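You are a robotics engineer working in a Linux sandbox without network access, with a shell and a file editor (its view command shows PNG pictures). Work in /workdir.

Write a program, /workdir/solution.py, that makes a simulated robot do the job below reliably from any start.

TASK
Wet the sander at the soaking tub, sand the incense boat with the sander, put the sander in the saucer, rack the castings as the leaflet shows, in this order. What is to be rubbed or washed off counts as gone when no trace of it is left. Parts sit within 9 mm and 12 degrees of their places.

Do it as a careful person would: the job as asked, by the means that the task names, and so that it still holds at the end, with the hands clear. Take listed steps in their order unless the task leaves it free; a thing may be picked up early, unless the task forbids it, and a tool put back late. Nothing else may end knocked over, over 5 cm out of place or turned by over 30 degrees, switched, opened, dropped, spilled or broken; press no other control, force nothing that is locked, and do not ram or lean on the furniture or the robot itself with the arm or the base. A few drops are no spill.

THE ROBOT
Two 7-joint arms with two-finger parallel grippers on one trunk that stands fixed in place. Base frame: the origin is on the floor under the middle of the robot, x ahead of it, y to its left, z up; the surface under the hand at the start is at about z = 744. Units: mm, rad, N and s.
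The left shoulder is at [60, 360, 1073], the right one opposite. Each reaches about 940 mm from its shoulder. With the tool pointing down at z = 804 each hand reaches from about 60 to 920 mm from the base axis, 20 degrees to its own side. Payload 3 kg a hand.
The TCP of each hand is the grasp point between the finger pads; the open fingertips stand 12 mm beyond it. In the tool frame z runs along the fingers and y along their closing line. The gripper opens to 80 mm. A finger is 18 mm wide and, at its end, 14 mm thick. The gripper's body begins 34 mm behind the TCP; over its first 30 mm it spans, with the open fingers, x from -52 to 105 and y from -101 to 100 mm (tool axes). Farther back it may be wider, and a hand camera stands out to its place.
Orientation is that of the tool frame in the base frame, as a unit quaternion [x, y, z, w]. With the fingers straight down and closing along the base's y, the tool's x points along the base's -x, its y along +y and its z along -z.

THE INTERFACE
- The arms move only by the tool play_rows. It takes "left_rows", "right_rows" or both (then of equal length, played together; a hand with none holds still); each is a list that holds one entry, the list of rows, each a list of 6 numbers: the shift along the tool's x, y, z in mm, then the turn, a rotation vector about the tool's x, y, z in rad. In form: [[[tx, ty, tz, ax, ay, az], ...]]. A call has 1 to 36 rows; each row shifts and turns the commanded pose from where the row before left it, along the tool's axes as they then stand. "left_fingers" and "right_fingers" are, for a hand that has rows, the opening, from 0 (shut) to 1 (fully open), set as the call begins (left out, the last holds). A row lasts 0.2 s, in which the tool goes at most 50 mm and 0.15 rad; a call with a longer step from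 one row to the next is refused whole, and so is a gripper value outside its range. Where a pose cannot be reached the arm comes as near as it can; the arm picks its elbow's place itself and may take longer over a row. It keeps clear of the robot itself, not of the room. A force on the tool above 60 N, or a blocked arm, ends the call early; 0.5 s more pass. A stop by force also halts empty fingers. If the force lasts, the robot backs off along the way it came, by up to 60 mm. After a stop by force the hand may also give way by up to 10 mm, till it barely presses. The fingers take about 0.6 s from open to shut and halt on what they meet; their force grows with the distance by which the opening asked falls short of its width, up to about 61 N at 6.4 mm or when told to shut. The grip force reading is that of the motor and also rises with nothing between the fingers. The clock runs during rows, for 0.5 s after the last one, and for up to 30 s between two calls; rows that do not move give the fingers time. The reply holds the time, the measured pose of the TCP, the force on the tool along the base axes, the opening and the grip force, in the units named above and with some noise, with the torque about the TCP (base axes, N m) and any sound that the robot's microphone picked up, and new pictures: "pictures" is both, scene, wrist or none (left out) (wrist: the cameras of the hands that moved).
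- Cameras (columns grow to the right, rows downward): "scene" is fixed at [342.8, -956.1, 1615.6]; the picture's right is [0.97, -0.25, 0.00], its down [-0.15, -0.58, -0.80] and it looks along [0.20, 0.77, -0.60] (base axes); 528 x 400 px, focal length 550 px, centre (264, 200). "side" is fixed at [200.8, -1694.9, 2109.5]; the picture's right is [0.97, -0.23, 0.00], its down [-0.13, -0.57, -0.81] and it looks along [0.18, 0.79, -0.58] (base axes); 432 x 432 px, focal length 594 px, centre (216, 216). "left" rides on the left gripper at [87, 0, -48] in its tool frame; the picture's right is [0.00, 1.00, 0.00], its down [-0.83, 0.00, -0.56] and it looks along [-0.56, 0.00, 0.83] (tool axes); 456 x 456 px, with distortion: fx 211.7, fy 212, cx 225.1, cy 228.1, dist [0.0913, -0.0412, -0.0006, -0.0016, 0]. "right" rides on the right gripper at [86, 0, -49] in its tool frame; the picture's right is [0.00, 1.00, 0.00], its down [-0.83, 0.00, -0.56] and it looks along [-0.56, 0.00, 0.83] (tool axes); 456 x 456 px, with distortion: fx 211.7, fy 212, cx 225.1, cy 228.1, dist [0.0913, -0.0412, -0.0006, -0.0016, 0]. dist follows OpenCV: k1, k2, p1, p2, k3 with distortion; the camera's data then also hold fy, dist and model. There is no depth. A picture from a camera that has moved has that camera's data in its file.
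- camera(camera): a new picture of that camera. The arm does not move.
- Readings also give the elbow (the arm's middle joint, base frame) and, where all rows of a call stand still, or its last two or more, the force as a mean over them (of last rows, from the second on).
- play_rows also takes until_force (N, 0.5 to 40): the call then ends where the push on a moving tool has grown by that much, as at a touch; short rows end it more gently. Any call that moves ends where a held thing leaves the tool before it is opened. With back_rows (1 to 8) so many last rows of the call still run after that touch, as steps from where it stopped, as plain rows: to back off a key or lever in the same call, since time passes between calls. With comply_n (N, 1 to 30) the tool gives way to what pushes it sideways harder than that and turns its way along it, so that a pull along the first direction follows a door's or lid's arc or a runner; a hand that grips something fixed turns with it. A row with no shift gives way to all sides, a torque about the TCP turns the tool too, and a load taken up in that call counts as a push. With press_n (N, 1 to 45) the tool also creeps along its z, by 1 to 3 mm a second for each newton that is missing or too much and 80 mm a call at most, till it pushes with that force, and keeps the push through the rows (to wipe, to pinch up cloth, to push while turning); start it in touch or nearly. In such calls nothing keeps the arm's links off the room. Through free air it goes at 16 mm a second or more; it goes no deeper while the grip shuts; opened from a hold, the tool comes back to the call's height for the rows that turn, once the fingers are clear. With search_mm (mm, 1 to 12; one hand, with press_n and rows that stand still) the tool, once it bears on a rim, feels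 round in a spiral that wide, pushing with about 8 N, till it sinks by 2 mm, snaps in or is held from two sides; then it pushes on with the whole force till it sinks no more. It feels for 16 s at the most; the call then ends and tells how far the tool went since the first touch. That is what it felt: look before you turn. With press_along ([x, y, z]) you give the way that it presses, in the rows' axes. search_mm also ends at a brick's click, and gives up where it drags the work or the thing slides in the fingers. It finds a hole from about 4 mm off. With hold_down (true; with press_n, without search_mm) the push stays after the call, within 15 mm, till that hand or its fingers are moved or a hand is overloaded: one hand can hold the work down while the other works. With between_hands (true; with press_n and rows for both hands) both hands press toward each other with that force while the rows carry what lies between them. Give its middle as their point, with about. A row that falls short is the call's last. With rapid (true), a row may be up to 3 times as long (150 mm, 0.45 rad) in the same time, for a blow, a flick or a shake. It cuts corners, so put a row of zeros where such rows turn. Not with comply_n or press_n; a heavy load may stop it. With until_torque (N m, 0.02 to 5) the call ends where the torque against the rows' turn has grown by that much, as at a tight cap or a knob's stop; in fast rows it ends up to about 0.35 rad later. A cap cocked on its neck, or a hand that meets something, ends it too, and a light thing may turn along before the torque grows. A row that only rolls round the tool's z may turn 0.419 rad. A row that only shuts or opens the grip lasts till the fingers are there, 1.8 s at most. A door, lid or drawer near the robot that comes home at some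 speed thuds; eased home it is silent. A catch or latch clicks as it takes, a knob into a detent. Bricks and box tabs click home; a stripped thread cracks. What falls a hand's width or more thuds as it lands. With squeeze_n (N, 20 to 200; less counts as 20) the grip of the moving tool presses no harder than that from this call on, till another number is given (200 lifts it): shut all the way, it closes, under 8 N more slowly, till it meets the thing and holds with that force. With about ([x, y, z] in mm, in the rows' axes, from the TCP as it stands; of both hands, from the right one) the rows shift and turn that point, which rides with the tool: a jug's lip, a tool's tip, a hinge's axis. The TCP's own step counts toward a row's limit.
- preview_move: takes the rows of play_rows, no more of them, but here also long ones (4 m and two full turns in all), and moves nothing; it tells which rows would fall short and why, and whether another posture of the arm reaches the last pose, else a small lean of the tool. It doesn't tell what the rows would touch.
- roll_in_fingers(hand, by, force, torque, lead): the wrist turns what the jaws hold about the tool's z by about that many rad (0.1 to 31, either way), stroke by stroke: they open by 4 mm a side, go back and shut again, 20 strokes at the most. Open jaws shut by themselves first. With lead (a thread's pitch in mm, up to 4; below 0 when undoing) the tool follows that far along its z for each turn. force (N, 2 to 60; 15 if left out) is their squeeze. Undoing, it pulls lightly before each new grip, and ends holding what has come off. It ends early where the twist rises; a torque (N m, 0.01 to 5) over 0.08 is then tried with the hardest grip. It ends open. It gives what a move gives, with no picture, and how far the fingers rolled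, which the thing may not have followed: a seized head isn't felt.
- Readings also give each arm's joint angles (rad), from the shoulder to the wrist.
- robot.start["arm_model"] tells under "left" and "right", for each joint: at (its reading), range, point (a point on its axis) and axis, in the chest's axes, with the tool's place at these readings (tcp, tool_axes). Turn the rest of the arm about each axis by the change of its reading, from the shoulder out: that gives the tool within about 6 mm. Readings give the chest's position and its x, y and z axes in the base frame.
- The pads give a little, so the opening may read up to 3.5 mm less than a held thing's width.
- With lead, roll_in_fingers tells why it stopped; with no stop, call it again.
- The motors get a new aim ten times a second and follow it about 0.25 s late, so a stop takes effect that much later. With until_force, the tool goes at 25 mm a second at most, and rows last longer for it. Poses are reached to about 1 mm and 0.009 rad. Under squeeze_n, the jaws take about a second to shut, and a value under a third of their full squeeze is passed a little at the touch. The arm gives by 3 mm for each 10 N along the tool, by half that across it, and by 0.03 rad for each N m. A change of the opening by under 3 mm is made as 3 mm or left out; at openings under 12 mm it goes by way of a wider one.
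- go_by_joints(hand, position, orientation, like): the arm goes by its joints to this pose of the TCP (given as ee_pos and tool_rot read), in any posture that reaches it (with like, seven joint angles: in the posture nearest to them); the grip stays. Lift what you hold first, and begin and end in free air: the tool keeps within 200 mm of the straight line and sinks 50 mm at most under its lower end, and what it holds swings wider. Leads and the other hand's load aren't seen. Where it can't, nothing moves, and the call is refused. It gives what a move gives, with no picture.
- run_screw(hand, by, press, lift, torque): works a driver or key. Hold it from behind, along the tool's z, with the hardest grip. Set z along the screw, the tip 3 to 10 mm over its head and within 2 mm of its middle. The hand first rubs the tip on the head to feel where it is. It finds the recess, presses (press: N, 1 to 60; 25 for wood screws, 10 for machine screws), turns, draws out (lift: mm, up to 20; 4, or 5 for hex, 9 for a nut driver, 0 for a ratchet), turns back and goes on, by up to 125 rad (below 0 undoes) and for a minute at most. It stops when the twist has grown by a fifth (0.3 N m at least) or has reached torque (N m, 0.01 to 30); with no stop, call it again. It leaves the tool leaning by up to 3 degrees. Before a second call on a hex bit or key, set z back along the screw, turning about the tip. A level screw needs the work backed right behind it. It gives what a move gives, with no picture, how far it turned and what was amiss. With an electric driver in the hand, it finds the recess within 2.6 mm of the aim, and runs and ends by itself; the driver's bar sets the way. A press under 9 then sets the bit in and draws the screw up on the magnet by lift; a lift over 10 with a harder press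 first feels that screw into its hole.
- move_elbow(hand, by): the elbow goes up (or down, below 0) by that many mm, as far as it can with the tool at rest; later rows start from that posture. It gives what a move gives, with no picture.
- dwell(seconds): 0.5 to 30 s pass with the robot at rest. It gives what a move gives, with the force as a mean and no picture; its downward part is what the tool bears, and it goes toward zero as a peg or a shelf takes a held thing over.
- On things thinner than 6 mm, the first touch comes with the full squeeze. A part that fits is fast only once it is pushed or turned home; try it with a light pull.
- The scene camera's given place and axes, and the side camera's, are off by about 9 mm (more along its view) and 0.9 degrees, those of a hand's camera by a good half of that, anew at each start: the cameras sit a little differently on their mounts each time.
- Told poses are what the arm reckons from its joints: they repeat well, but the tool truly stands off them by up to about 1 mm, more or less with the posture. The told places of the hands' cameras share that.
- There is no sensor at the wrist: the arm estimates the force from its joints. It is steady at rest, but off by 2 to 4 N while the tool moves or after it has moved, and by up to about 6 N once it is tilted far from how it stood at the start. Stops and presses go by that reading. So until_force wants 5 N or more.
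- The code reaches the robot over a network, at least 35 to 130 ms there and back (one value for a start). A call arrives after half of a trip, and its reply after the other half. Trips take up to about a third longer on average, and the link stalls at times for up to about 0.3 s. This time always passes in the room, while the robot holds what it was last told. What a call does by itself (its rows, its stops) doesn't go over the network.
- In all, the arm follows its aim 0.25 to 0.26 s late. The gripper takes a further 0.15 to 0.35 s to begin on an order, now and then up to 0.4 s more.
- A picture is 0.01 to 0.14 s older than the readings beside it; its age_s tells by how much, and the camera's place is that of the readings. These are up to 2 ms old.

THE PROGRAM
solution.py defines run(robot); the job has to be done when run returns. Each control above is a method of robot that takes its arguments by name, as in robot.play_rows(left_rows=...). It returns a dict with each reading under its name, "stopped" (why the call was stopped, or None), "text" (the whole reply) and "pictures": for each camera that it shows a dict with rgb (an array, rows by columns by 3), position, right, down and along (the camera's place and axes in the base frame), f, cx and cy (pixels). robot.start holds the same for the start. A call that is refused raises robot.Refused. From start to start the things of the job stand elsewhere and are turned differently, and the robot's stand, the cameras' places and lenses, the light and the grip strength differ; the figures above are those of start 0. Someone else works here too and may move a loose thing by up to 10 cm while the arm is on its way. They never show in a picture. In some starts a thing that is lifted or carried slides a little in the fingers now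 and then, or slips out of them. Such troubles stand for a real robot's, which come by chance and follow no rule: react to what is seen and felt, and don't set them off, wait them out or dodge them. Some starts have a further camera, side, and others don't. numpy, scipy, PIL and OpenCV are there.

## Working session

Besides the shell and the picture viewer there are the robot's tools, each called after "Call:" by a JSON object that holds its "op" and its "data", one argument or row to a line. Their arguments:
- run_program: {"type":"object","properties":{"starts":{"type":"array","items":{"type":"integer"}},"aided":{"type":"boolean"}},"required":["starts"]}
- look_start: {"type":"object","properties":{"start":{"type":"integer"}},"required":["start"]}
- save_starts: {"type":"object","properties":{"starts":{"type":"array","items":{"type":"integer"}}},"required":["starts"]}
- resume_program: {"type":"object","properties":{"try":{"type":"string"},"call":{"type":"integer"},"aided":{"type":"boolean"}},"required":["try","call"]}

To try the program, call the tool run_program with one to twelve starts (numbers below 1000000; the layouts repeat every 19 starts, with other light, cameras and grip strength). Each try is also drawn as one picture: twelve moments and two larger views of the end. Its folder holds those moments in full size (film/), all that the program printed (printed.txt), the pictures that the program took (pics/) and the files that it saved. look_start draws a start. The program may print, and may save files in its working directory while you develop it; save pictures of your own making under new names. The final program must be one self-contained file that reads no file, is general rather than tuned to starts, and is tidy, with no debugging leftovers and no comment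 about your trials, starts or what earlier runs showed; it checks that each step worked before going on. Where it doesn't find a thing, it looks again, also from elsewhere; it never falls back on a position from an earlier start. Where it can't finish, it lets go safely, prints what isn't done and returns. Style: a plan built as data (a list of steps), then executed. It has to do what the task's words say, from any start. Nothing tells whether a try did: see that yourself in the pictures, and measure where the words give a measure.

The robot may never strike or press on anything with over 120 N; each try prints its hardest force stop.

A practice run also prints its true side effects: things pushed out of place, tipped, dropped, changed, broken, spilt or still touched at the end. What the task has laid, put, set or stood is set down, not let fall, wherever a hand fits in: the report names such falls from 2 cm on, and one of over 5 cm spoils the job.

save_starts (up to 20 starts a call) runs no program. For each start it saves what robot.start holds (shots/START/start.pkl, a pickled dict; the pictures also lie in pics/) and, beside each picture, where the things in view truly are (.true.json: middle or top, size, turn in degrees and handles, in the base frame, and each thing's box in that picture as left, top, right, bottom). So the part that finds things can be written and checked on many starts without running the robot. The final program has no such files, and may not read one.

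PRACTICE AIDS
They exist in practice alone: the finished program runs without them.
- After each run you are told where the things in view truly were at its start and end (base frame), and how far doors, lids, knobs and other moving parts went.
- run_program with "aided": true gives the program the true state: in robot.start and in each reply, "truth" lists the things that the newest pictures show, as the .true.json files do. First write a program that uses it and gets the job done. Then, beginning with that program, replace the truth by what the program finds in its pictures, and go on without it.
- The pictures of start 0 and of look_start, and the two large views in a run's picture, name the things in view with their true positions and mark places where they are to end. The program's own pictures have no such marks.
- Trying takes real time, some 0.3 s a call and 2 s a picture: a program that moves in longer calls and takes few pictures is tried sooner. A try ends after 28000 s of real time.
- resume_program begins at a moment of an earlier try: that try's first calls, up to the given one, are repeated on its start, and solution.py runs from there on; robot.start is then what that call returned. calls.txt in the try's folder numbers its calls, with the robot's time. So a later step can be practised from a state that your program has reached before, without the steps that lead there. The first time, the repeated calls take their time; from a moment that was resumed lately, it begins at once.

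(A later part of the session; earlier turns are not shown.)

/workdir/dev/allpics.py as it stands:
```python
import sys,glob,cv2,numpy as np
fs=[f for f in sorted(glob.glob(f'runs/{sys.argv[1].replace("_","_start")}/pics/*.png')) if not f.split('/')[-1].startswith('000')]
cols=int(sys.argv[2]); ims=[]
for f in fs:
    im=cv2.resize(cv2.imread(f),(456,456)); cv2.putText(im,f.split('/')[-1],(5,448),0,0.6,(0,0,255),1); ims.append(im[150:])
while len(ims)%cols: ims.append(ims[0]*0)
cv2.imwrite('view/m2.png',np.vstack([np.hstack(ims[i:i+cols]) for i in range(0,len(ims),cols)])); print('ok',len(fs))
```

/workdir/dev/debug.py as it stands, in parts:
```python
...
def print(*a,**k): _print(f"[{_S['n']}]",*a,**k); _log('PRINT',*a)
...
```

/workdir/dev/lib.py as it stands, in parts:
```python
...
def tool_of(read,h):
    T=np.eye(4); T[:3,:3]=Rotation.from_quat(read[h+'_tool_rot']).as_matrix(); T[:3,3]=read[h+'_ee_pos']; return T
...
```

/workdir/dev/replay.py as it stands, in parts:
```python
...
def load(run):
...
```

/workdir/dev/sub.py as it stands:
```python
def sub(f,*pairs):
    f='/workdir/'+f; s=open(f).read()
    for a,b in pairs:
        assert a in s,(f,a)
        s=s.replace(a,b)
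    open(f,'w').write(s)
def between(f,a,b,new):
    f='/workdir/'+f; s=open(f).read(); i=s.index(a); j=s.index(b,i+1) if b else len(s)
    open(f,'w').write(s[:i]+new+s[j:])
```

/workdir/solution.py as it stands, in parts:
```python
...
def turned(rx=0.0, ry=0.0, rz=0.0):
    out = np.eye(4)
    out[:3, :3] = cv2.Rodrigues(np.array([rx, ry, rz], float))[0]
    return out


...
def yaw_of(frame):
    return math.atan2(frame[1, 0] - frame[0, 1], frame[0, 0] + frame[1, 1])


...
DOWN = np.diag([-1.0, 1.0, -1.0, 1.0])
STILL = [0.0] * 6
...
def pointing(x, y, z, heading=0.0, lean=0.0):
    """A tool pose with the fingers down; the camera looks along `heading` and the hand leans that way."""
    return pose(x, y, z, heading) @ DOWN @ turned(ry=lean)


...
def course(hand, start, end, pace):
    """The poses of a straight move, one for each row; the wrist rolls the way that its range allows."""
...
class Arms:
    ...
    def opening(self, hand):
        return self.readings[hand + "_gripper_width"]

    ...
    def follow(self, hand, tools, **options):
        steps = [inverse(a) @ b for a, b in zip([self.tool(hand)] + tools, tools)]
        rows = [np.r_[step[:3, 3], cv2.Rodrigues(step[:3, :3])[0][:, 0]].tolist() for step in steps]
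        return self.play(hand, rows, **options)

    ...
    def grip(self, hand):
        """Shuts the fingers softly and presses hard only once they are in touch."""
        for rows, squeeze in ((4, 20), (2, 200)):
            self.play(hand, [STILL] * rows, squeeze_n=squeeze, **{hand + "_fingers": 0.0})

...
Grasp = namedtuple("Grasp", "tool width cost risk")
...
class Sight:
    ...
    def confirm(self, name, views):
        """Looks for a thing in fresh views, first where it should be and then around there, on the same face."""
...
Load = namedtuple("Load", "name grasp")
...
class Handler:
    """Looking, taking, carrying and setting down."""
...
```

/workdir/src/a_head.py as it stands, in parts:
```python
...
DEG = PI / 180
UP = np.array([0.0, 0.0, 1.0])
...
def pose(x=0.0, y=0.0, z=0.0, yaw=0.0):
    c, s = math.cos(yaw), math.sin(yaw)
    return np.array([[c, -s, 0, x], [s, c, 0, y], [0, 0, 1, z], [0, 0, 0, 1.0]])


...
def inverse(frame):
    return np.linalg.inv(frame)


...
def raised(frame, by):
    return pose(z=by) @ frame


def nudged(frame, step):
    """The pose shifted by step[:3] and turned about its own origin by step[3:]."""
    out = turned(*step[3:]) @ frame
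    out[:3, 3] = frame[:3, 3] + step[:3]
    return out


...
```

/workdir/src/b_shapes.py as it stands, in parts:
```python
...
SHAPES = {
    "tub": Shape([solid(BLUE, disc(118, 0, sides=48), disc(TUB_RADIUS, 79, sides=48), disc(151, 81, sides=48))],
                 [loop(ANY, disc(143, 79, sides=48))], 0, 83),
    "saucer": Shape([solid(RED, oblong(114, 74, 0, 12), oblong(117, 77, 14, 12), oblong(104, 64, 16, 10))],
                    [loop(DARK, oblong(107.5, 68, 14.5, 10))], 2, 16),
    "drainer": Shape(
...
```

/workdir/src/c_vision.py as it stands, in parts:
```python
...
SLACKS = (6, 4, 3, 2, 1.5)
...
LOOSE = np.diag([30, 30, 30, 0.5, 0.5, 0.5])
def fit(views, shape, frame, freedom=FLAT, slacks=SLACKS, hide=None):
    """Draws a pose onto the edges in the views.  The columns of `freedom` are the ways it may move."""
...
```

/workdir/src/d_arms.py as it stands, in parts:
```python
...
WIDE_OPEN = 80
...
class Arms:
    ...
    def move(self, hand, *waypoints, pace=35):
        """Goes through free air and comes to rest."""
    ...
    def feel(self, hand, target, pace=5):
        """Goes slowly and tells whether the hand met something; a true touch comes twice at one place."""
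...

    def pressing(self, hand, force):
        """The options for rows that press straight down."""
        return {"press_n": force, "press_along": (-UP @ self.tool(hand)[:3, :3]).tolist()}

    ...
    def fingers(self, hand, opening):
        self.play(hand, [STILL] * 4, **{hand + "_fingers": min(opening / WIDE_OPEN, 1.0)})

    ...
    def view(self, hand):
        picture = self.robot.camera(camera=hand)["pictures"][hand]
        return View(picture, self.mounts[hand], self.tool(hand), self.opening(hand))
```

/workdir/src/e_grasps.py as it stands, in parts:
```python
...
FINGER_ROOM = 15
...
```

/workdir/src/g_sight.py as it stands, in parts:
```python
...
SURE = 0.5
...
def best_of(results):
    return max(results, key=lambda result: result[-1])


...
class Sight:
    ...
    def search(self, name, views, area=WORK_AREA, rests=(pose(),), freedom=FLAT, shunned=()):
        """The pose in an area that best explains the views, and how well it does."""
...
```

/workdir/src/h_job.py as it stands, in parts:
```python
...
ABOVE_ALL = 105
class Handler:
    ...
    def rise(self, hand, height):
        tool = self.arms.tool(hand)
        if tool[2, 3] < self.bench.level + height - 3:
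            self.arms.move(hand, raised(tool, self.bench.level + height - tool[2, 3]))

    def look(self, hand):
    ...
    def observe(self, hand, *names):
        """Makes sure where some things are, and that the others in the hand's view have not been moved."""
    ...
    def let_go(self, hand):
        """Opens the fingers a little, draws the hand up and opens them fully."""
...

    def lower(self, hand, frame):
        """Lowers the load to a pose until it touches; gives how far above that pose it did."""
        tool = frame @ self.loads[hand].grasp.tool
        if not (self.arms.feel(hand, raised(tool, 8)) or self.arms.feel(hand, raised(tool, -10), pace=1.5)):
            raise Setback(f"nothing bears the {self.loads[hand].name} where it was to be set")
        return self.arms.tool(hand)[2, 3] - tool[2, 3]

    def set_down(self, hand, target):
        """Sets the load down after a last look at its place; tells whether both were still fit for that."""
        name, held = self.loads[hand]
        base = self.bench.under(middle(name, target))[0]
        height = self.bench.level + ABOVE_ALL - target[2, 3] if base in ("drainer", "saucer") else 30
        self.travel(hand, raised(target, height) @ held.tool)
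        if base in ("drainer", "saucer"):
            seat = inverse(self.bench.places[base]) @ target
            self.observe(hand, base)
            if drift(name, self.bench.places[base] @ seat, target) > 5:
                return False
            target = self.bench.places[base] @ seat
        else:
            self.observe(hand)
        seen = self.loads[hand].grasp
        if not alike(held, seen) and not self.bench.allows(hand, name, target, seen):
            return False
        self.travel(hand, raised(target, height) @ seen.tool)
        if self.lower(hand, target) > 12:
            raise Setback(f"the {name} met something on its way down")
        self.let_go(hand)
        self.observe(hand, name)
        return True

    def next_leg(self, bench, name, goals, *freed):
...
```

View /workdir/view/m2.png

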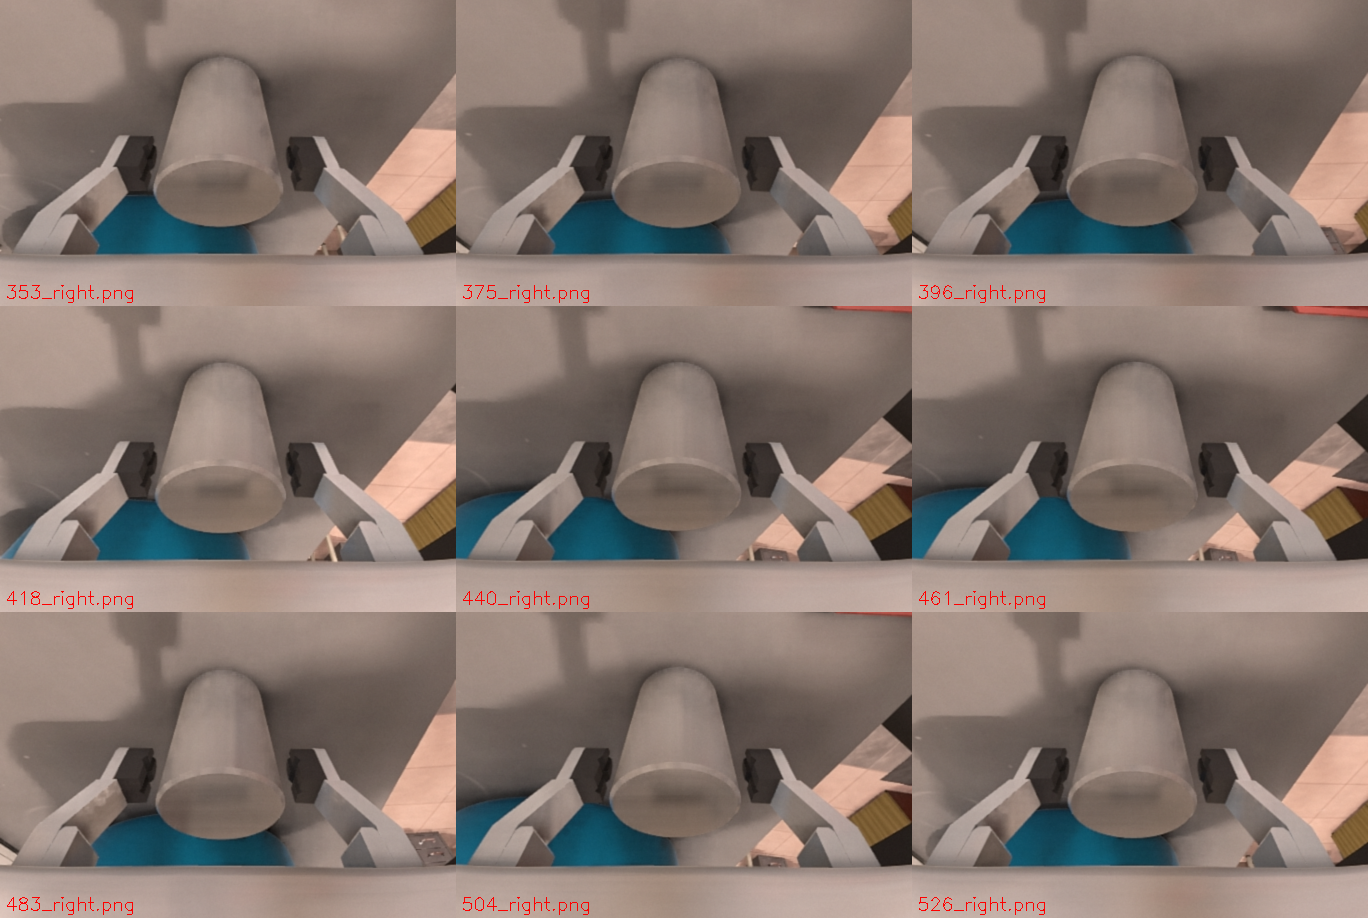

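```bash
cd /workdir; python3 - <<'E'
import sys; sys.path.insert(0,'dev')
from sub import sub
s=open('src/g_sight.py').read().rstrip('\n')
s+='''

    def clinging(self, name, held, view):
        """The finger, -1 or 1 along the tool's y, on which a thing still hangs after it was let go; else 0."""
        def score(side):
            frame = view.tool @ pose(y=side * (view.opening - held.width) / 2) @ inverse(held.tool)
            return fit([view], SHAPES[name], frame, LOOSE / 10, SLACKS[2:])[1]

        return best_of([(0, max(self.score(name, [view]), SURE - 0.1)), (-1, score(-1)), (1, score(1))])[0]


'''
open('src/g_sight.py','w').write(s)
sub('src/h_job.py',('''    def lower(self, hand, frame):''','''    def peel_off(self, hand, name, held):
        """If a thing that was let go has come up with one finger, sets it on its far edge and levers it off."""
        for _ in range(5):
            if not (side := self.sight.clinging(name, held, self.look(hand))):
                return
            print(f"The {name} clings to a finger.")
            tool = self.bench.places[name] @ held.tool @ pose(y=-side * FINGER_ROOM / 2)
            tilted = nudged(tool, np.r_[0, 0, 0, 7 * DEG * side * np.cross(tool[:3, 1], UP)])
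            self.arms.fingers(hand, held.width + FINGER_ROOM)
            if not self.arms.feel(hand, raised(tool, 10)):
                self.arms.move(hand, raised(tilted, 10), raised(tilted, -8), raised(tool, 10), pace=2)
            self.rise(hand, ABOVE_ALL + 35)
            self.arms.fingers(hand, WIDE_OPEN)

    def lower(self, hand, frame):'''),
('''        self.let_go(hand)
        self.observe(hand, name)
        return True''','''        self.let_go(hand)
        self.peel_off(hand, name, seen)
        self.observe(hand, name)
        return True'''))
E
tail -c 300 src/g_sight.py | cat -A | tail -4
cat > dev/t24.py <<'E'
# cling scores at every release
from replay import *
R=[]
for d in sorted(glob.glob('/workdir/runs/049_*')+glob.glob('/workdir/runs/057_*')+glob.glob('/workdir/runs/036_*')):
    run=d.split('/')[-1]; V,C,log=load(run); lines=open(d+'/log.txt').read().split('\n'); low=None
    for l in lines:
        m=re.search(r'\] take (\w+) (.*) w([\d.]+) z',l)
        if m: held=globals().setdefault('H',{}); held[m[1]]=(m[2],float(m[3]))
        m=re.search(r'set down (\w+) \((.*?),(.*?),(.*?),(.*?)\)( T)?',l)
        if m: hand=m[1]; target=None if m[6] else pose(*map(float,m.groups()[1:4]),float(m[5])*DEG)
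        m=re.search(r'\[(\d+) t\d+\]\s+lowered',l)
        if m and target is not None:
            i=int(m[1]); tool=tool_of(log[i-1][2],hand); name,w=held[hand]
            if log[i+3][0]!='camera': continue
            v=V[i+4]; g=inverse(target)@tool
            sc=[round(fit([v],SHAPES[name],v.tool@pose(y=s*(v.opening-w)/2)@inverse(g),LOOSE/10,SLACKS[2:])[1],2) for s in (-1,1)]
            R.append((max(sc),sc,round(fit([v],SHAPES[name],target,slacks=())[1],2),run,i+4,name))
print(len(R))
for r in sorted(R)[::-1][:10]: print(r)
E
OMP_NUM_THREADS=1 python3 dev/t24.py
```

```text
$
        return best_of([(0, max(self.score(name, [view]), SURE - 0.1)), (-1, score(-1)), (1, score(1))])[0]$
$
$
375
(0.71, [0.71, 0.07], 0.03, '049_start55', 262, 'second taper pot')
(0.71, [0.09, 0.71], 0.02, '057_start72', 319, 'taper pot')
(0.41, [0.41, 0.4], 0.83, '057_start72', 76, 'boat')
(0.36, [0.36, 0.07], 0.75, '049_start60', 208, 'sander')
(0.36, [0.33, 0.36], 0.33, '036_start52', 197, 'sander')
(0.36, [0.16, 0.36], 0.67, '057_start67', 243, 'sander')
(0.34, [0.34, 0.1], 0.63, '036_start48', 194, 'sander')
(0.33, [0.29, 0.33], 0.94, '036_start43', 227, 'boat')
(0.33, [0.16, 0.33], 0.92, '057_start71', 316, 'boat')
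(0.32, [0.32, 0.26], 0.89, '057_start69', 170, 'boat')
```

```bash
cd /workdir; sed -i 's/max(self.score(name, \[view\]), SURE - 0.1)), (-1/max(self.score(name, [view]), SURE)), (-1/' src/g_sight.py; grep -c "view\]), SURE))" src/g_sight.py
grep -h "mounts" runs/049_start55/log.txt | tail -1;  grep -h "mounts" runs/057_start72/log.txt | tail -1
cat > dev/mk_peel.py <<'E'
import sys,re
run,name,place,level=sys.argv[1:5]
m=re.findall(r'mounts \[(.*?)\]',open(f'runs/{run}/log.txt').read())[-1]
print(f'''
def run(robot):
    j=Handler(robot); a=j.arms; h='right'; a.mounts[h][:]={list(map(float,m.split()))}; j.bench.level={level}
    old=a.play
    def play(hand,rows,**k):
        out=old(hand,rows,**k); print(len(rows),a.readings[h+'_ee_pos'],a.readings[h+'_force'],a.opening(h),str(out)[:20]); return out
    a.play=play
    held=Grasp(inverse(pose({place}))@a.tool(h),50,0,0); j.loads[h]=Load('{name}',held)
    j.let_go(h); j.bench.places['{name}']=pose({place}); j.peel_off(h,'{name}',held)
''')
E
(cat src/*.py; python3 dev/mk_peel.py 049_start55 "taper pot" 801.8,-338.2,751.8 733.8) > solution.py; python3 -c "import solution"
```

```text
1
[37 t109] mounts [  2.7  -4.1 -17.5   5.1  -0.    2.6] [ -2.7   5.4  -5.4 -10.8   1.6   6.6]
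[37 t103] mounts [ 2.4  4.7 -8.3 -3.1  1.4 -5.7] [ 0.8  7.1 -4.5 -0.2 -0.1  1.6]
```

Call:
{"op": "resume_program", "data": {
  "try": "049_start55",
  "call": 258
}}

```text
start 55: the program ran to its end; ended at 779 s after 28 calls; force stops 0; side effects: none; picture: runs/061_start55/film.png
truly, at the start (base frame, mm): sander middle [532.0, -105.0, 753.0], turned -92.0 degrees; soaking tub middle [570.0, 232.0, 775.0], turned 9.0 degrees; incense boat middle [647.0, -13.0, 743.0], turned -49.0 degrees; saucer top [552.0, -235.0, 737.0], turned 107.0 degrees; peg drainer middle [730.0, -267.0, 769.0], turned -73.0 degrees; taper pot middle [529.0, 163.0, 771.0], turned 9.0 degrees; taper pot middle [639.0, 191.0, 771.0], turned 9.0 degrees; cube pot middle [611.0, 301.0, 759.0], turned 9.0 degrees; six-sided pot middle [501.0, 273.0, 764.0], turned 9.0 degrees; saucer middle [552.0, -235.0, 741.0], turned -73.0 degrees; liner flask middle [732.0, -512.0, 787.0], turned -80.0 degrees; soap pump middle [827.0, -536.0, 795.0], turned -80.0 degrees; soap holder middle [638.0, -588.0, 745.0], turned -80.0 degrees; dispenser sleeve middle [746.0, -595.0, 776.0], turned -80.0 degrees; pump stand middle [837.0, -534.0, 772.0], turned -80.0 degrees
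truly, at the end (base frame, mm): sander middle [553.0, -236.0, 757.0], turned -73.0 degrees; soaking tub middle [570.0, 232.0, 775.0], turned 9.0 degrees; incense boat middle [678.0, -237.0, 756.0], turned -74.0 degrees; saucer top [552.0, -235.0, 737.0], turned 107.0 degrees; peg drainer middle [730.0, -267.0, 769.0], turned -73.0 degrees; taper pot middle [808.0, -338.0, 785.0], turned -156.0 degrees; taper pot middle [749.0, -169.0, 785.0], turned -20.0 degrees; cube pot middle [611.0, 301.0, 760.0], turned 9.0 degrees; six-sided pot middle [501.0, 273.0, 764.0], turned 10.0 degrees; soap pump middle [827.0, -536.0, 795.0], turned -80.0 degrees; liner flask middle [732.0, -512.0, 787.0], turned -80.0 degrees; pump stand middle [837.0, -534.0, 772.0], turned -80.0 degrees; dispenser sleeve middle [746.0, -595.0, 776.0], turned -80.0 degrees; saucer middle [552.0, -235.0, 741.0], turned -73.0 degrees; drainer leaflet middle [929.0, -31.0, 866.0], turned -81.0 degrees; soap holder middle [638.0, -588.0, 745.0], turned -80.0 degrees
4 [800.6, -338.1, 805.6] [-0.3, 0.3, 0.7] 63.7 None
3 [800.5, -339.2, 873.5] [-0.2, 0.8, -0.5] 63.8 None
4 [800.6, -339.3, 873.1] [-0.3, 0.8, -0.6] 79.8 None
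The taper pot clings to a finger.
4 [800.7, -339.3, 873.4] [0.2, 0.8, -0.6] 64.8 None
12 [807.4, -333.2, 815.7] [-0.8, 0.1, 1.2] 64.8 None
23 [807.6, -333.7, 815.8] [-2.3, 0.1, -0.6] 64.8 None
3 [807.9, -333.6, 873.3] [-2.0, -0.8, -0.7] 64.8 None
4 [808.0, -333.7, 873.7] [-1.1, -0.6, -1.3] 79.8 None
The taper pot clings to a finger.
4 [808.0, -333.7, 873.3] [-1.4, -0.7, -1.4] 64.8 None
12 [807.8, -333.6, 815.8] [-1.6, 0.5, 0.1] 64.8 None
23 [807.5, -334.1, 815.5] [-0.8, -0.5, -0.3] 64.8 None
3 [807.1, -333.7, 874.0] [-3.1, 0.5, 0.4] 64.8 None
4 [807.2, -333.8, 874.2] [-3.2, 0.5, 0.4] 79.8 None
The taper pot clings to a finger.
4 [807.2, -333.8, 873.8] [-3.1, 0.5, 0.2] 64.8 None
12 [808.0, -333.8, 815.9] [-2.0, -0.4, 1.1] 64.8 None
23 [807.5, -333.6, 816.7] [-0.2, -0.3, -1.1] 64.8 None
3 [807.7, -333.3, 872.9] [-1.6, -0.2, 1.0] 64.8 None
4 [807.8, -333.4, 873.4] [-1.2, -0.2, 0.8] 79.8 None
The taper pot clings to a finger.
4 [807.8, -333.4, 873.4] [-1.0, -0.3, 1.8] 64.8 None
12 [807.7, -334.2, 815.3] [0.0, 0.1, 2.2] 64.8 None
23 [807.4, -333.7, 816.1] [-0.7, 0.2, 0.0] 64.8 None
3 [807.4, -333.6, 874.0] [-0.8, 0.3, 0.4] 64.8 None
4 [807.4, -333.8, 874.0] [-0.6, 0.3, 0.2] 79.8 None
```

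```bash
cd /workdir; (cat src/*.py; python3 dev/mk_peel.py 057_start72 "taper pot" 759.2,-209.9,762 744) > solution.py; python3 -c "import solution"
```

```text
(no output)
```

Call:
{"op": "resume_program", "data": {
  "try": "057_start72",
  "call": 315
}}

```text
start 72: the program ran to its end; ended at 875 s after 33 calls; force stops 0; side effects: none; picture: runs/062_start72/film.png
truly, at the start (base frame, mm): sander middle [602.0, -92.0, 764.0], turned -180.0 degrees; soaking tub middle [670.0, 196.0, 785.0], turned 94.0 degrees; incense boat middle [762.0, -45.0, 754.0], turned 113.0 degrees; saucer top [552.0, -199.0, 747.0], turned 104.0 degrees; peg drainer middle [734.0, -306.0, 780.0], turned -77.0 degrees; taper pot middle [735.0, 149.0, 782.0], turned 94.0 degrees; taper pot middle [717.0, 261.0, 782.0], turned 94.0 degrees; cube pot middle [605.0, 243.0, 770.0], turned 94.0 degrees; six-sided pot middle [623.0, 131.0, 775.0], turned 94.0 degrees; saucer middle [552.0, -199.0, 752.0], turned -76.0 degrees
truly, at the end (base frame, mm): sander middle [552.0, -200.0, 768.0], turned 104.0 degrees; soaking tub middle [670.0, 196.0, 785.0], turned 94.0 degrees; incense boat middle [682.0, -271.0, 767.0], turned -77.0 degrees; saucer top [553.0, -200.0, 747.0], turned 104.0 degrees; peg drainer middle [734.0, -306.0, 780.0], turned -76.0 degrees; taper pot middle [735.0, 149.0, 782.0], turned 94.0 degrees; taper pot middle [753.0, -206.0, 796.0], turned 58.0 degrees; cube pot middle [605.0, 243.0, 770.0], turned 94.0 degrees; six-sided pot middle [623.0, 131.0, 775.0], turned 94.0 degrees; saucer middle [553.0, -200.0, 752.0], turned -76.0 degrees; drainer leaflet middle [970.0, 16.0, 876.0], turned -87.0 degrees; liner flask middle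 [718.0, -545.0, 798.0], turned -87.0 degrees; soap holder middle [617.0, -611.0, 756.0], turned -87.0 degrees
4 [759.4, -209.0, 816.1] [-0.3, 0.9, -2.2] 63.8 None
3 [759.6, -208.6, 883.8] [-0.5, 0.5, -2.0] 63.8 None
4 [759.7, -208.7, 883.3] [-0.4, 0.6, -2.8] 79.9 None
The taper pot clings to a finger.
4 [759.6, -208.8, 884.0] [0.1, 0.7, -3.2] 64.9 None
12 [766.4, -213.4, 826.0] [0.0, 0.2, -1.2] 64.9 None
23 [766.8, -212.3, 826.6] [1.0, 0.4, -3.0] 64.9 None
3 [766.9, -213.1, 884.0] [0.4, 1.5, -2.5] 64.9 None
4 [766.6, -212.1, 883.6] [0.1, 1.0, -2.4] 79.9 None
The taper pot clings to a finger.
4 [766.7, -212.2, 884.2] [-0.2, 1.4, -2.6] 64.9 None
12 [766.8, -212.6, 826.4] [-0.3, 1.0, -1.5] 64.9 None
23 [766.3, -212.5, 826.6] [-0.8, 0.4, -2.6] 64.9 None
3 [766.9, -212.8, 884.1] [-0.7, -0.3, -2.0] 64.9 None
4 [766.8, -212.7, 883.7] [-1.1, -0.3, -1.8] 79.9 None
The taper pot clings to a finger.
4 [766.9, -213.0, 884.0] [-1.3, 0.2, -2.4] 64.9 None
12 [766.8, -213.3, 826.3] [-0.1, 0.4, -2.4] 64.9 None
22 [766.8, -212.5, 826.8] [-0.6, 0.4, -3.6] 64.9 None
3 [766.4, -212.2, 883.4] [-0.6, 0.4, -3.0] 64.9 None
4 [766.4, -212.2, 883.0] [-0.3, 0.2, -2.9] 79.9 None
The taper pot clings to a finger.
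4 [766.4, -212.2, 883.6] [-0.9, 0.3, -2.6] 64.9 None
12 [766.7, -212.8, 826.0] [-0.4, -0.3, -2.4] 64.9 None
23 [766.3, -212.3, 826.7] [0.1, 0.6, -2.5] 64.9 None
3 [766.1, -212.3, 883.5] [0.5, -0.6, -1.6] 64.9 None
4 [766.1, -212.5, 884.2] [0.6, -0.4, -2.0] 79.9 None
The taper pot clings to a finger.
4 [766.1, -212.5, 884.2] [0.7, -0.4, -0.8] 64.9 None
12 [766.9, -212.9, 841.5] [-1.4, 0.2, 2.8] 64.9 stopped in row 12 (r
3 [766.7, -212.8, 841.5] [-0.4, 0.4, -2.3] 64.9 stopped in row 2 (ri
3 [766.7, -212.6, 883.3] [-1.5, -0.6, -1.3] 64.9 None
4 [766.7, -212.6, 883.2] [-1.4, -0.8, -1.6] 79.9 None
```

```bash
cd /workdir; python3 - <<'E'
import sys; sys.path.insert(0,'dev')
from sub import sub
sub('src/h_job.py',('''pose(y=-side * FINGER_ROOM / 2)
            tilted = nudged(tool, np.r_[0, 0, 0, 7 * DEG * side * np.cross(tool[:3, 1], UP)])
''','''pose(y=-side * FINGER_ROOM / 3)
'''),('''                self.arms.move(hand, raised(tilted, 10), raised(tilted, -8), raised(tool, 10), pace=2)
''','''                self.arms.move(hand, nudged(tool, np.r_[10 * UP, 9 * DEG * side * np.cross(tool[:3, 1], UP)]))
                self.arms.push(hand, 26, 30)
'''))
sub('src/d_arms.py',('''    def pressing(self, hand, force):''','''    def push(self, hand, depth, force):
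        """Pushes straight down and comes back up, or stops where that takes more than some force."""
        step = -UP @ self.tool(hand)[:3, :3] * depth / 14
        rows = [np.r_[way * step, 0, 0, 0].tolist() for way in [1] * 14 + [0] * 8 + [-1] * 14]
        self.play(hand, rows, until_force=force)

    def pressing(self, hand, force):'''))
E
(cat src/*.py; python3 dev/mk_peel.py 049_start55 "taper pot" 801.8,-338.2,751.8 733.8) > solution.py; python3 -c "import solution"
```

```text
(no output)
```

Call:
{"op": "resume_program", "data": {
  "try": "049_start55",
  "call": 258
}}

```text
start 55: the program ran to its end; ended at 744 s after 11 calls; force stops 0; side effects: none; picture: runs/063_start55/film.png
truly, at the start (base frame, mm): sander middle [532.0, -105.0, 753.0], turned -92.0 degrees; soaking tub middle [570.0, 232.0, 775.0], turned 9.0 degrees; incense boat middle [647.0, -13.0, 743.0], turned -49.0 degrees; saucer top [552.0, -235.0, 737.0], turned 107.0 degrees; peg drainer middle [730.0, -267.0, 769.0], turned -73.0 degrees; taper pot middle [529.0, 163.0, 771.0], turned 9.0 degrees; taper pot middle [639.0, 191.0, 771.0], turned 9.0 degrees; cube pot middle [611.0, 301.0, 759.0], turned 9.0 degrees; six-sided pot middle [501.0, 273.0, 764.0], turned 9.0 degrees; saucer middle [552.0, -235.0, 741.0], turned -73.0 degrees; liner flask middle [732.0, -512.0, 787.0], turned -80.0 degrees; soap pump middle [827.0, -536.0, 795.0], turned -80.0 degrees; soap holder middle [638.0, -588.0, 745.0], turned -80.0 degrees; dispenser sleeve middle [746.0, -595.0, 776.0], turned -80.0 degrees; pump stand middle [837.0, -534.0, 772.0], turned -80.0 degrees
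truly, at the end (base frame, mm): sander middle [553.0, -236.0, 757.0], turned -73.0 degrees; soaking tub middle [570.0, 232.0, 775.0], turned 9.0 degrees; incense boat middle [678.0, -237.0, 756.0], turned -74.0 degrees; saucer top [552.0, -235.0, 737.0], turned 107.0 degrees; peg drainer middle [730.0, -268.0, 769.0], turned -73.0 degrees; taper pot middle [806.0, -335.0, 785.0], turned -157.0 degrees; taper pot middle [749.0, -169.0, 785.0], turned -20.0 degrees; cube pot middle [611.0, 301.0, 760.0], turned 9.0 degrees; six-sided pot middle [501.0, 273.0, 764.0], turned 10.0 degrees; soap pump middle [827.0, -536.0, 795.0], turned -80.0 degrees; liner flask middle [732.0, -512.0, 787.0], turned -80.0 degrees; pump stand middle [837.0, -534.0, 772.0], turned -80.0 degrees; dispenser sleeve middle [746.0, -595.0, 776.0], turned -80.0 degrees; saucer middle [552.0, -235.0, 741.0], turned -73.0 degrees; drainer leaflet middle [929.0, -31.0, 866.0], turned -81.0 degrees; soap holder middle [638.0, -588.0, 745.0], turned -80.0 degrees
4 [800.6, -338.1, 805.6] [-0.3, 0.3, 0.7] 63.7 None
3 [800.5, -339.2, 873.5] [-0.2, 0.8, -0.5] 63.8 None
4 [800.6, -339.3, 873.1] [-0.3, 0.8, -0.6] 79.8 None
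The taper pot clings to a finger.
4 [800.7, -339.3, 873.4] [-0.1, 0.6, -0.7] 64.8 None
12 [805.4, -334.9, 815.4] [-1.0, 0.0, 1.0] 64.8 None
3 [805.5, -334.9, 816.5] [-0.6, 0.8, -1.4] 64.6 None
36 [806.0, -335.1, 816.6] [-1.3, 1.2, -0.9] 64.7 None
3 [806.2, -334.9, 874.2] [-1.4, -1.2, -0.2] 64.8 None
4 [806.1, -335.0, 873.8] [-1.1, -1.1, -0.3] 79.8 None
```

```bash
cd /workdir; (cat src/*.py; python3 dev/mk_peel.py 057_start72 "taper pot" 759.2,-209.9,762 744) > solution.py; python3 -c "import solution"
```

```text
(no output)
```

Call:
{"op": "resume_program", "data": {
  "try": "057_start72",
  "call": 315
}}

```text
start 72: the program ran to its end; ended at 866 s after 25 calls; force stops 0; side effects: none; picture: runs/064_start72/film.png
truly, at the start (base frame, mm): sander middle [602.0, -92.0, 764.0], turned -180.0 degrees; soaking tub middle [670.0, 196.0, 785.0], turned 94.0 degrees; incense boat middle [762.0, -45.0, 754.0], turned 113.0 degrees; saucer top [552.0, -199.0, 747.0], turned 104.0 degrees; peg drainer middle [734.0, -306.0, 780.0], turned -77.0 degrees; taper pot middle [735.0, 149.0, 782.0], turned 94.0 degrees; taper pot middle [717.0, 261.0, 782.0], turned 94.0 degrees; cube pot middle [605.0, 243.0, 770.0], turned 94.0 degrees; six-sided pot middle [623.0, 131.0, 775.0], turned 94.0 degrees; saucer middle [552.0, -199.0, 752.0], turned -76.0 degrees
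truly, at the end (base frame, mm): sander middle [552.0, -200.0, 768.0], turned 104.0 degrees; soaking tub middle [670.0, 196.0, 785.0], turned 94.0 degrees; incense boat middle [682.0, -271.0, 767.0], turned -77.0 degrees; saucer top [553.0, -200.0, 747.0], turned 104.0 degrees; peg drainer middle [733.0, -305.0, 780.0], turned -76.0 degrees; taper pot middle [735.0, 149.0, 782.0], turned 94.0 degrees; taper pot middle [760.0, -208.0, 796.0], turned 46.0 degrees; cube pot middle [605.0, 243.0, 770.0], turned 94.0 degrees; six-sided pot middle [623.0, 131.0, 775.0], turned 94.0 degrees; saucer middle [553.0, -200.0, 752.0], turned -76.0 degrees; drainer leaflet middle [970.0, 16.0, 876.0], turned -87.0 degrees; liner flask middle [718.0, -545.0, 798.0], turned -87.0 degrees; soap holder middle [617.0, -611.0, 756.0], turned -87.0 degrees
4 [759.4, -209.0, 816.1] [-0.3, 0.9, -2.2] 63.8 None
3 [759.6, -208.6, 883.8] [-0.5, 0.5, -2.0] 63.8 None
4 [759.7, -208.7, 883.3] [-0.4, 0.6, -2.8] 79.9 None
The taper pot clings to a finger.
4 [759.6, -208.8, 884.0] [0.1, 0.7, -3.2] 64.9 None
12 [764.5, -212.2, 826.0] [-0.4, 0.2, -1.4] 64.9 None
3 [764.9, -212.0, 826.3] [0.2, 0.1, -1.9] 64.7 None
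36 [765.3, -211.5, 826.5] [-0.4, 0.7, -2.8] 64.7 None
3 [764.9, -211.2, 884.2] [-0.2, -1.0, -2.7] 64.9 None
4 [765.0, -211.3, 883.8] [-0.2, -1.1, -3.0] 79.6 None
The taper pot clings to a finger.
4 [765.1, -211.3, 884.2] [-0.5, -0.7, -3.0] 64.7 None
12 [764.4, -210.9, 826.5] [-0.4, 0.6, -2.6] 64.7 None
3 [764.8, -211.8, 826.3] [0.0, -0.3, -1.6] 64.7 None
36 [764.8, -212.0, 826.3] [0.3, -0.7, -1.8] 64.7 None
3 [764.5, -211.6, 884.2] [0.4, 0.3, -2.3] 64.7 None
4 [764.6, -211.7, 884.4] [0.1, 0.2, -2.3] 79.6 None
The taper pot clings to a finger.
4 [764.7, -211.7, 884.4] [0.2, 0.5, -1.2] 64.7 None
12 [764.5, -211.7, 826.9] [-0.4, 0.9, -1.6] 64.7 None
3 [764.7, -211.3, 825.9] [-1.0, -0.2, -0.9] 64.7 None
36 [764.4, -211.5, 825.5] [-0.4, 1.1, -1.1] 64.7 None
3 [764.0, -211.4, 884.7] [0.4, 0.8, -1.9] 64.7 None
4 [765.2, -211.5, 884.7] [0.0, 0.7, -1.6] 79.6 None
```

```bash
cd /workdir; python3 - <<'E'
import sys; sys.path.insert(0,'dev')
from sub import sub
sub('src/h_job.py',('''        for _ in range(5):
            if not (side :=''','''        for _ in range(8):
            if not (side :='''))
E
cat > dev/exp_cling.py <<'E'

def run(robot):
    j=Handler(robot); a=j.arms; h='right'; rng=np.random.default_rng(2); a.mounts[h][:]=[2.4,4.7,-8.3,-3.1,1.4,-5.7]; N='taper pot'
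    j.bench.level=744; j.bench.places[N]=pose(612,-62.9,744); head=yaw_of(a.tool(h)@DOWN)
    for depth,lean,n in CLASSES:
        out=[]; ws=[]
        for k in range(n//10):
            for _ in range(10):
                yaw=head+rng.uniform(-.25,.25)
                tool=pose(*j.bench.places[N][:2,3],812-depth+rng.uniform(-.7,.7),yaw)@pose(rng.uniform(-1.5,1.5),rng.uniform(-1,1))@DOWN@turned(ry=lean*DEG)
                a.follow(h,course(h,a.tool(h),tool,5)); a.grip(h); w=a.opening(h); ws.append(w); a.play(h,[STILL],right_fingers=(w+15)/80)
            held=Grasp(inverse(pose(*a.tool(h)[:2,3],744))@a.tool(h),50,0,0); v=a.view(h)
            if j.sight.clinging(N,held,v):
                out.append(ws[-10:]); j.let_go(h); j.peel_off(h,N,held)
                if not j.sight.confirm(N,[a.view(h)]): print('lost',depth,lean,k,out); return
                a.move(h,pointing(*j.bench.places[N][:2,3],860,yaw,lean*DEG),pointing(*j.bench.places[N][:2,3],812-depth,yaw,lean*DEG)); a.fingers(h,64)
            elif not j.sight.confirm(N,[v]): print('lost2',depth,lean,k,out); return
        print(depth,lean,n,len(out),out[:4],j.bench.places[N][:3,3].round(1))
CLASSES=[(14,0,300),(9,0,300),(14,10,200),(14,20,200)]
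E
cat src/*.py dev/exp_cling.py > solution.py; python3 -c "import solution"
```

```text
(no output)
```

Call:
{"op": "resume_program", "data": {
  "try": "057_start72",
  "call": 307
}}

```text
start 72: the program ran to its end; ended at 1231 s after 279 calls; force stops 0; side effects: drain tall2 is still touched; picture: runs/065_start72/film.png
truly, at the start (base frame, mm): sander middle [602.0, -92.0, 764.0], turned -180.0 degrees; soaking tub middle [670.0, 196.0, 785.0], turned 94.0 degrees; incense boat middle [762.0, -45.0, 754.0], turned 113.0 degrees; saucer top [552.0, -199.0, 747.0], turned 104.0 degrees; peg drainer middle [734.0, -306.0, 780.0], turned -77.0 degrees; taper pot middle [735.0, 149.0, 782.0], turned 94.0 degrees; taper pot middle [717.0, 261.0, 782.0], turned 94.0 degrees; cube pot middle [605.0, 243.0, 770.0], turned 94.0 degrees; six-sided pot middle [623.0, 131.0, 775.0], turned 94.0 degrees; saucer middle [552.0, -199.0, 752.0], turned -76.0 degrees
truly, at the end (base frame, mm): sander middle [552.0, -200.0, 768.0], turned 104.0 degrees; soaking tub middle [670.0, 196.0, 785.0], turned 94.0 degrees; incense boat middle [682.0, -271.0, 767.0], turned -77.0 degrees; saucer top [553.0, -200.0, 747.0], turned 104.0 degrees; peg drainer middle [734.0, -306.0, 780.0], turned -77.0 degrees; taper pot middle [735.0, 149.0, 782.0], turned 94.0 degrees; taper pot middle [562.0, -70.0, 866.0], turned -79.0 degrees; cube pot middle [605.0, 243.0, 770.0], turned 94.0 degrees; six-sided pot middle [623.0, 131.0, 775.0], turned 94.0 degrees; saucer middle [553.0, -200.0, 752.0], turned -76.0 degrees; drainer leaflet middle [970.0, 16.0, 876.0], turned -87.0 degrees
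The taper pot clings to a finger.
The taper pot clings to a finger.
The taper pot clings to a finger.
The taper pot clings to a finger.
The taper pot clings to a finger.
The taper pot clings to a finger.
The taper pot clings to a finger.
The taper pot clings to a finger.
The taper pot clings to a finger.
lost 14 0 4 [[49.9, 49.5, 49.5, 49.5, 49.5, 49.5, 49.5, 49.5, 49.5, 49.5], [49.1, 49.7, 49.5, 49.7, 49.7, 49.7, 49.7, 49.7, 49.7, 49.7]]
```

```bash
cd /workdir; python3 dev/allpics.py 065_72 4; python3 -c "
import cv2; im=cv2.imread('view/m2.png'); cv2.imwrite('view/m2.png',cv2.resize(im,None,fx=.7,fy=.7,interpolation=cv2.INTER_AREA))"; sed -i 's/^CLASSES=.*/CLASSES=[(14,20,200),(14,10,250),(9,10,150),(9,0,300)]/' dev/exp_cling.py; cat src/*.py dev/exp_cling.py > solution.py; grep -n camera runs/065_start72/calls.txt | tail -16 | tr '\n' ';'
```

```text
ok 18
393:393 906.9 s camera;400:400 924.5 s camera;407:407 941.8 s camera;414:414 959.2 s camera;421:421 976.9 s camera;428:428 994.4 s camera;435:435 1011.7 s camera;441:441 1020.9 s camera;442:442 1021.0 s camera;485:485 1079.0 s camera;526:526 1134.8 s camera;567:567 1189.7 s camera;571:571 1194.4 s camera;578:578 1213.7 s camera;585:585 1230.8 s camera;586:586 1230.9 s camera;
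```

View /workdir/view/m2.png

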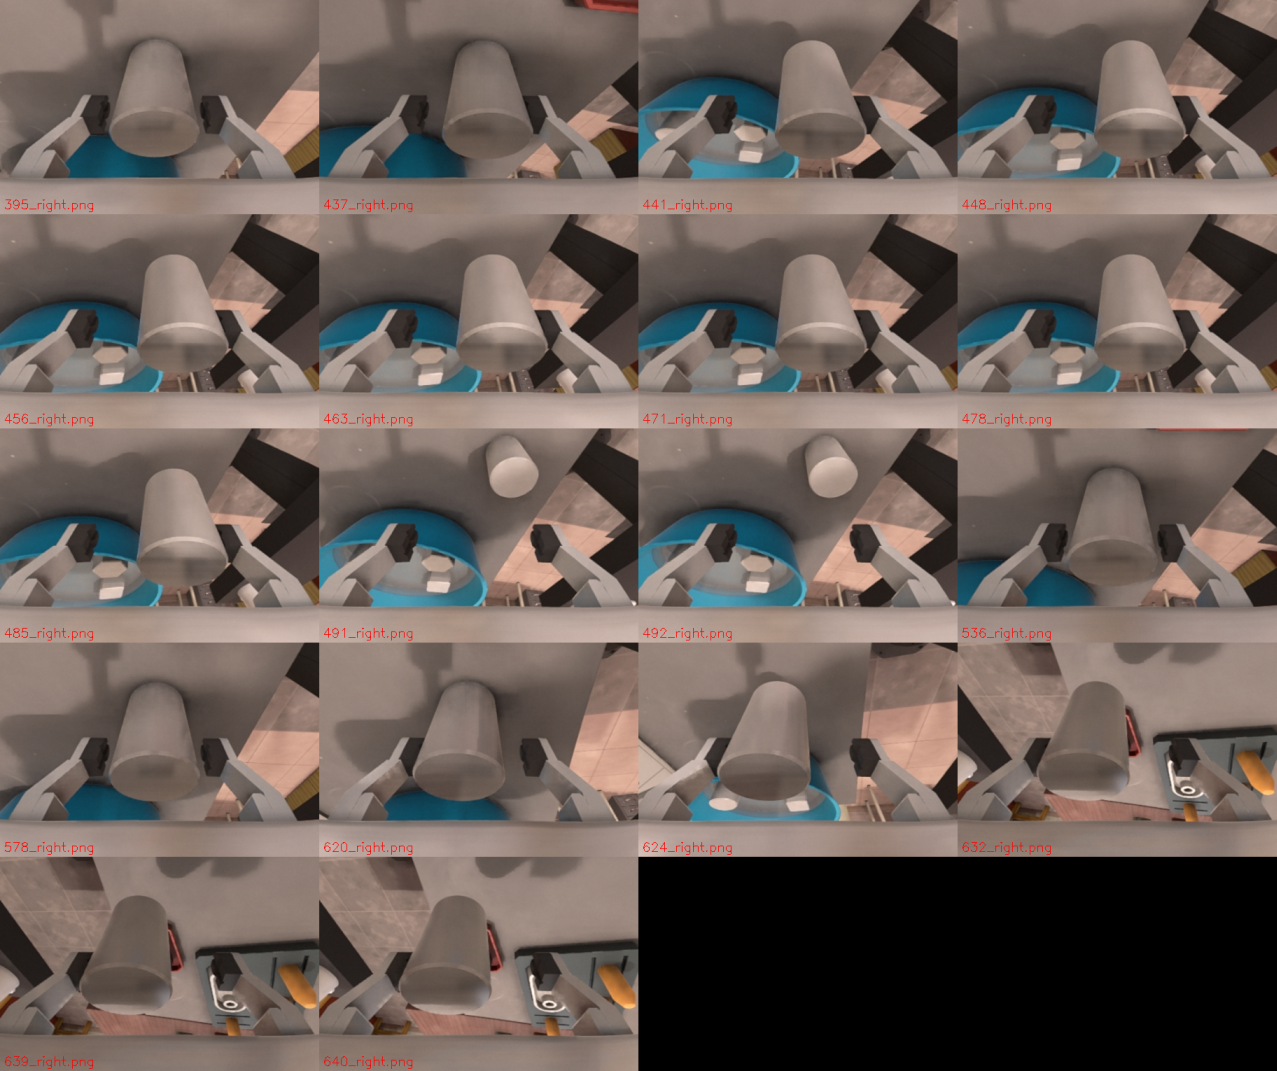

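```bash
cd /workdir; sed -i 's/out.append(ws\[-10:\]); j.let_go(h);/out.append(ws[-10:]); j.bench.places[N]=pose(*a.tool(h)[:2,3],744); j.let_go(h);/' dev/exp_cling.py; cat src/*.py dev/exp_cling.py > solution.py; python3 -c "import solution"
```

```text
(no output)
```

Call:
{"op": "resume_program", "data": {
  "try": "057_start72",
  "call": 307
}}

```text
start 72: the program ran to its end; ended at 5770 s after 3697 calls; force stops 1, the hardest at 60 N; side effects: none; picture: runs/066_start72/film.png
truly, at the start (base frame, mm): sander middle [602.0, -92.0, 764.0], turned -180.0 degrees; soaking tub middle [670.0, 196.0, 785.0], turned 94.0 degrees; incense boat middle [762.0, -45.0, 754.0], turned 113.0 degrees; saucer top [552.0, -199.0, 747.0], turned 104.0 degrees; peg drainer middle [734.0, -306.0, 780.0], turned -77.0 degrees; taper pot middle [735.0, 149.0, 782.0], turned 94.0 degrees; taper pot middle [717.0, 261.0, 782.0], turned 94.0 degrees; cube pot middle [605.0, 243.0, 770.0], turned 94.0 degrees; six-sided pot middle [623.0, 131.0, 775.0], turned 94.0 degrees; saucer middle [552.0, -199.0, 752.0], turned -76.0 degrees
truly, at the end (base frame, mm): 
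14 20 200 0 [] [600.5 -64.5 744. ]
14 10 250 0 [] [585.2 -69.  744. ]
9 10 150 1 [[49.5, 49.7, 49.9, 49.5, 49.9, 49.1, 49.9, 48.8, 49.9, 49.1]] [572.4 -69.9 744. ]
9 0 300 0 [] [565.4 -65.9 744. ]
```

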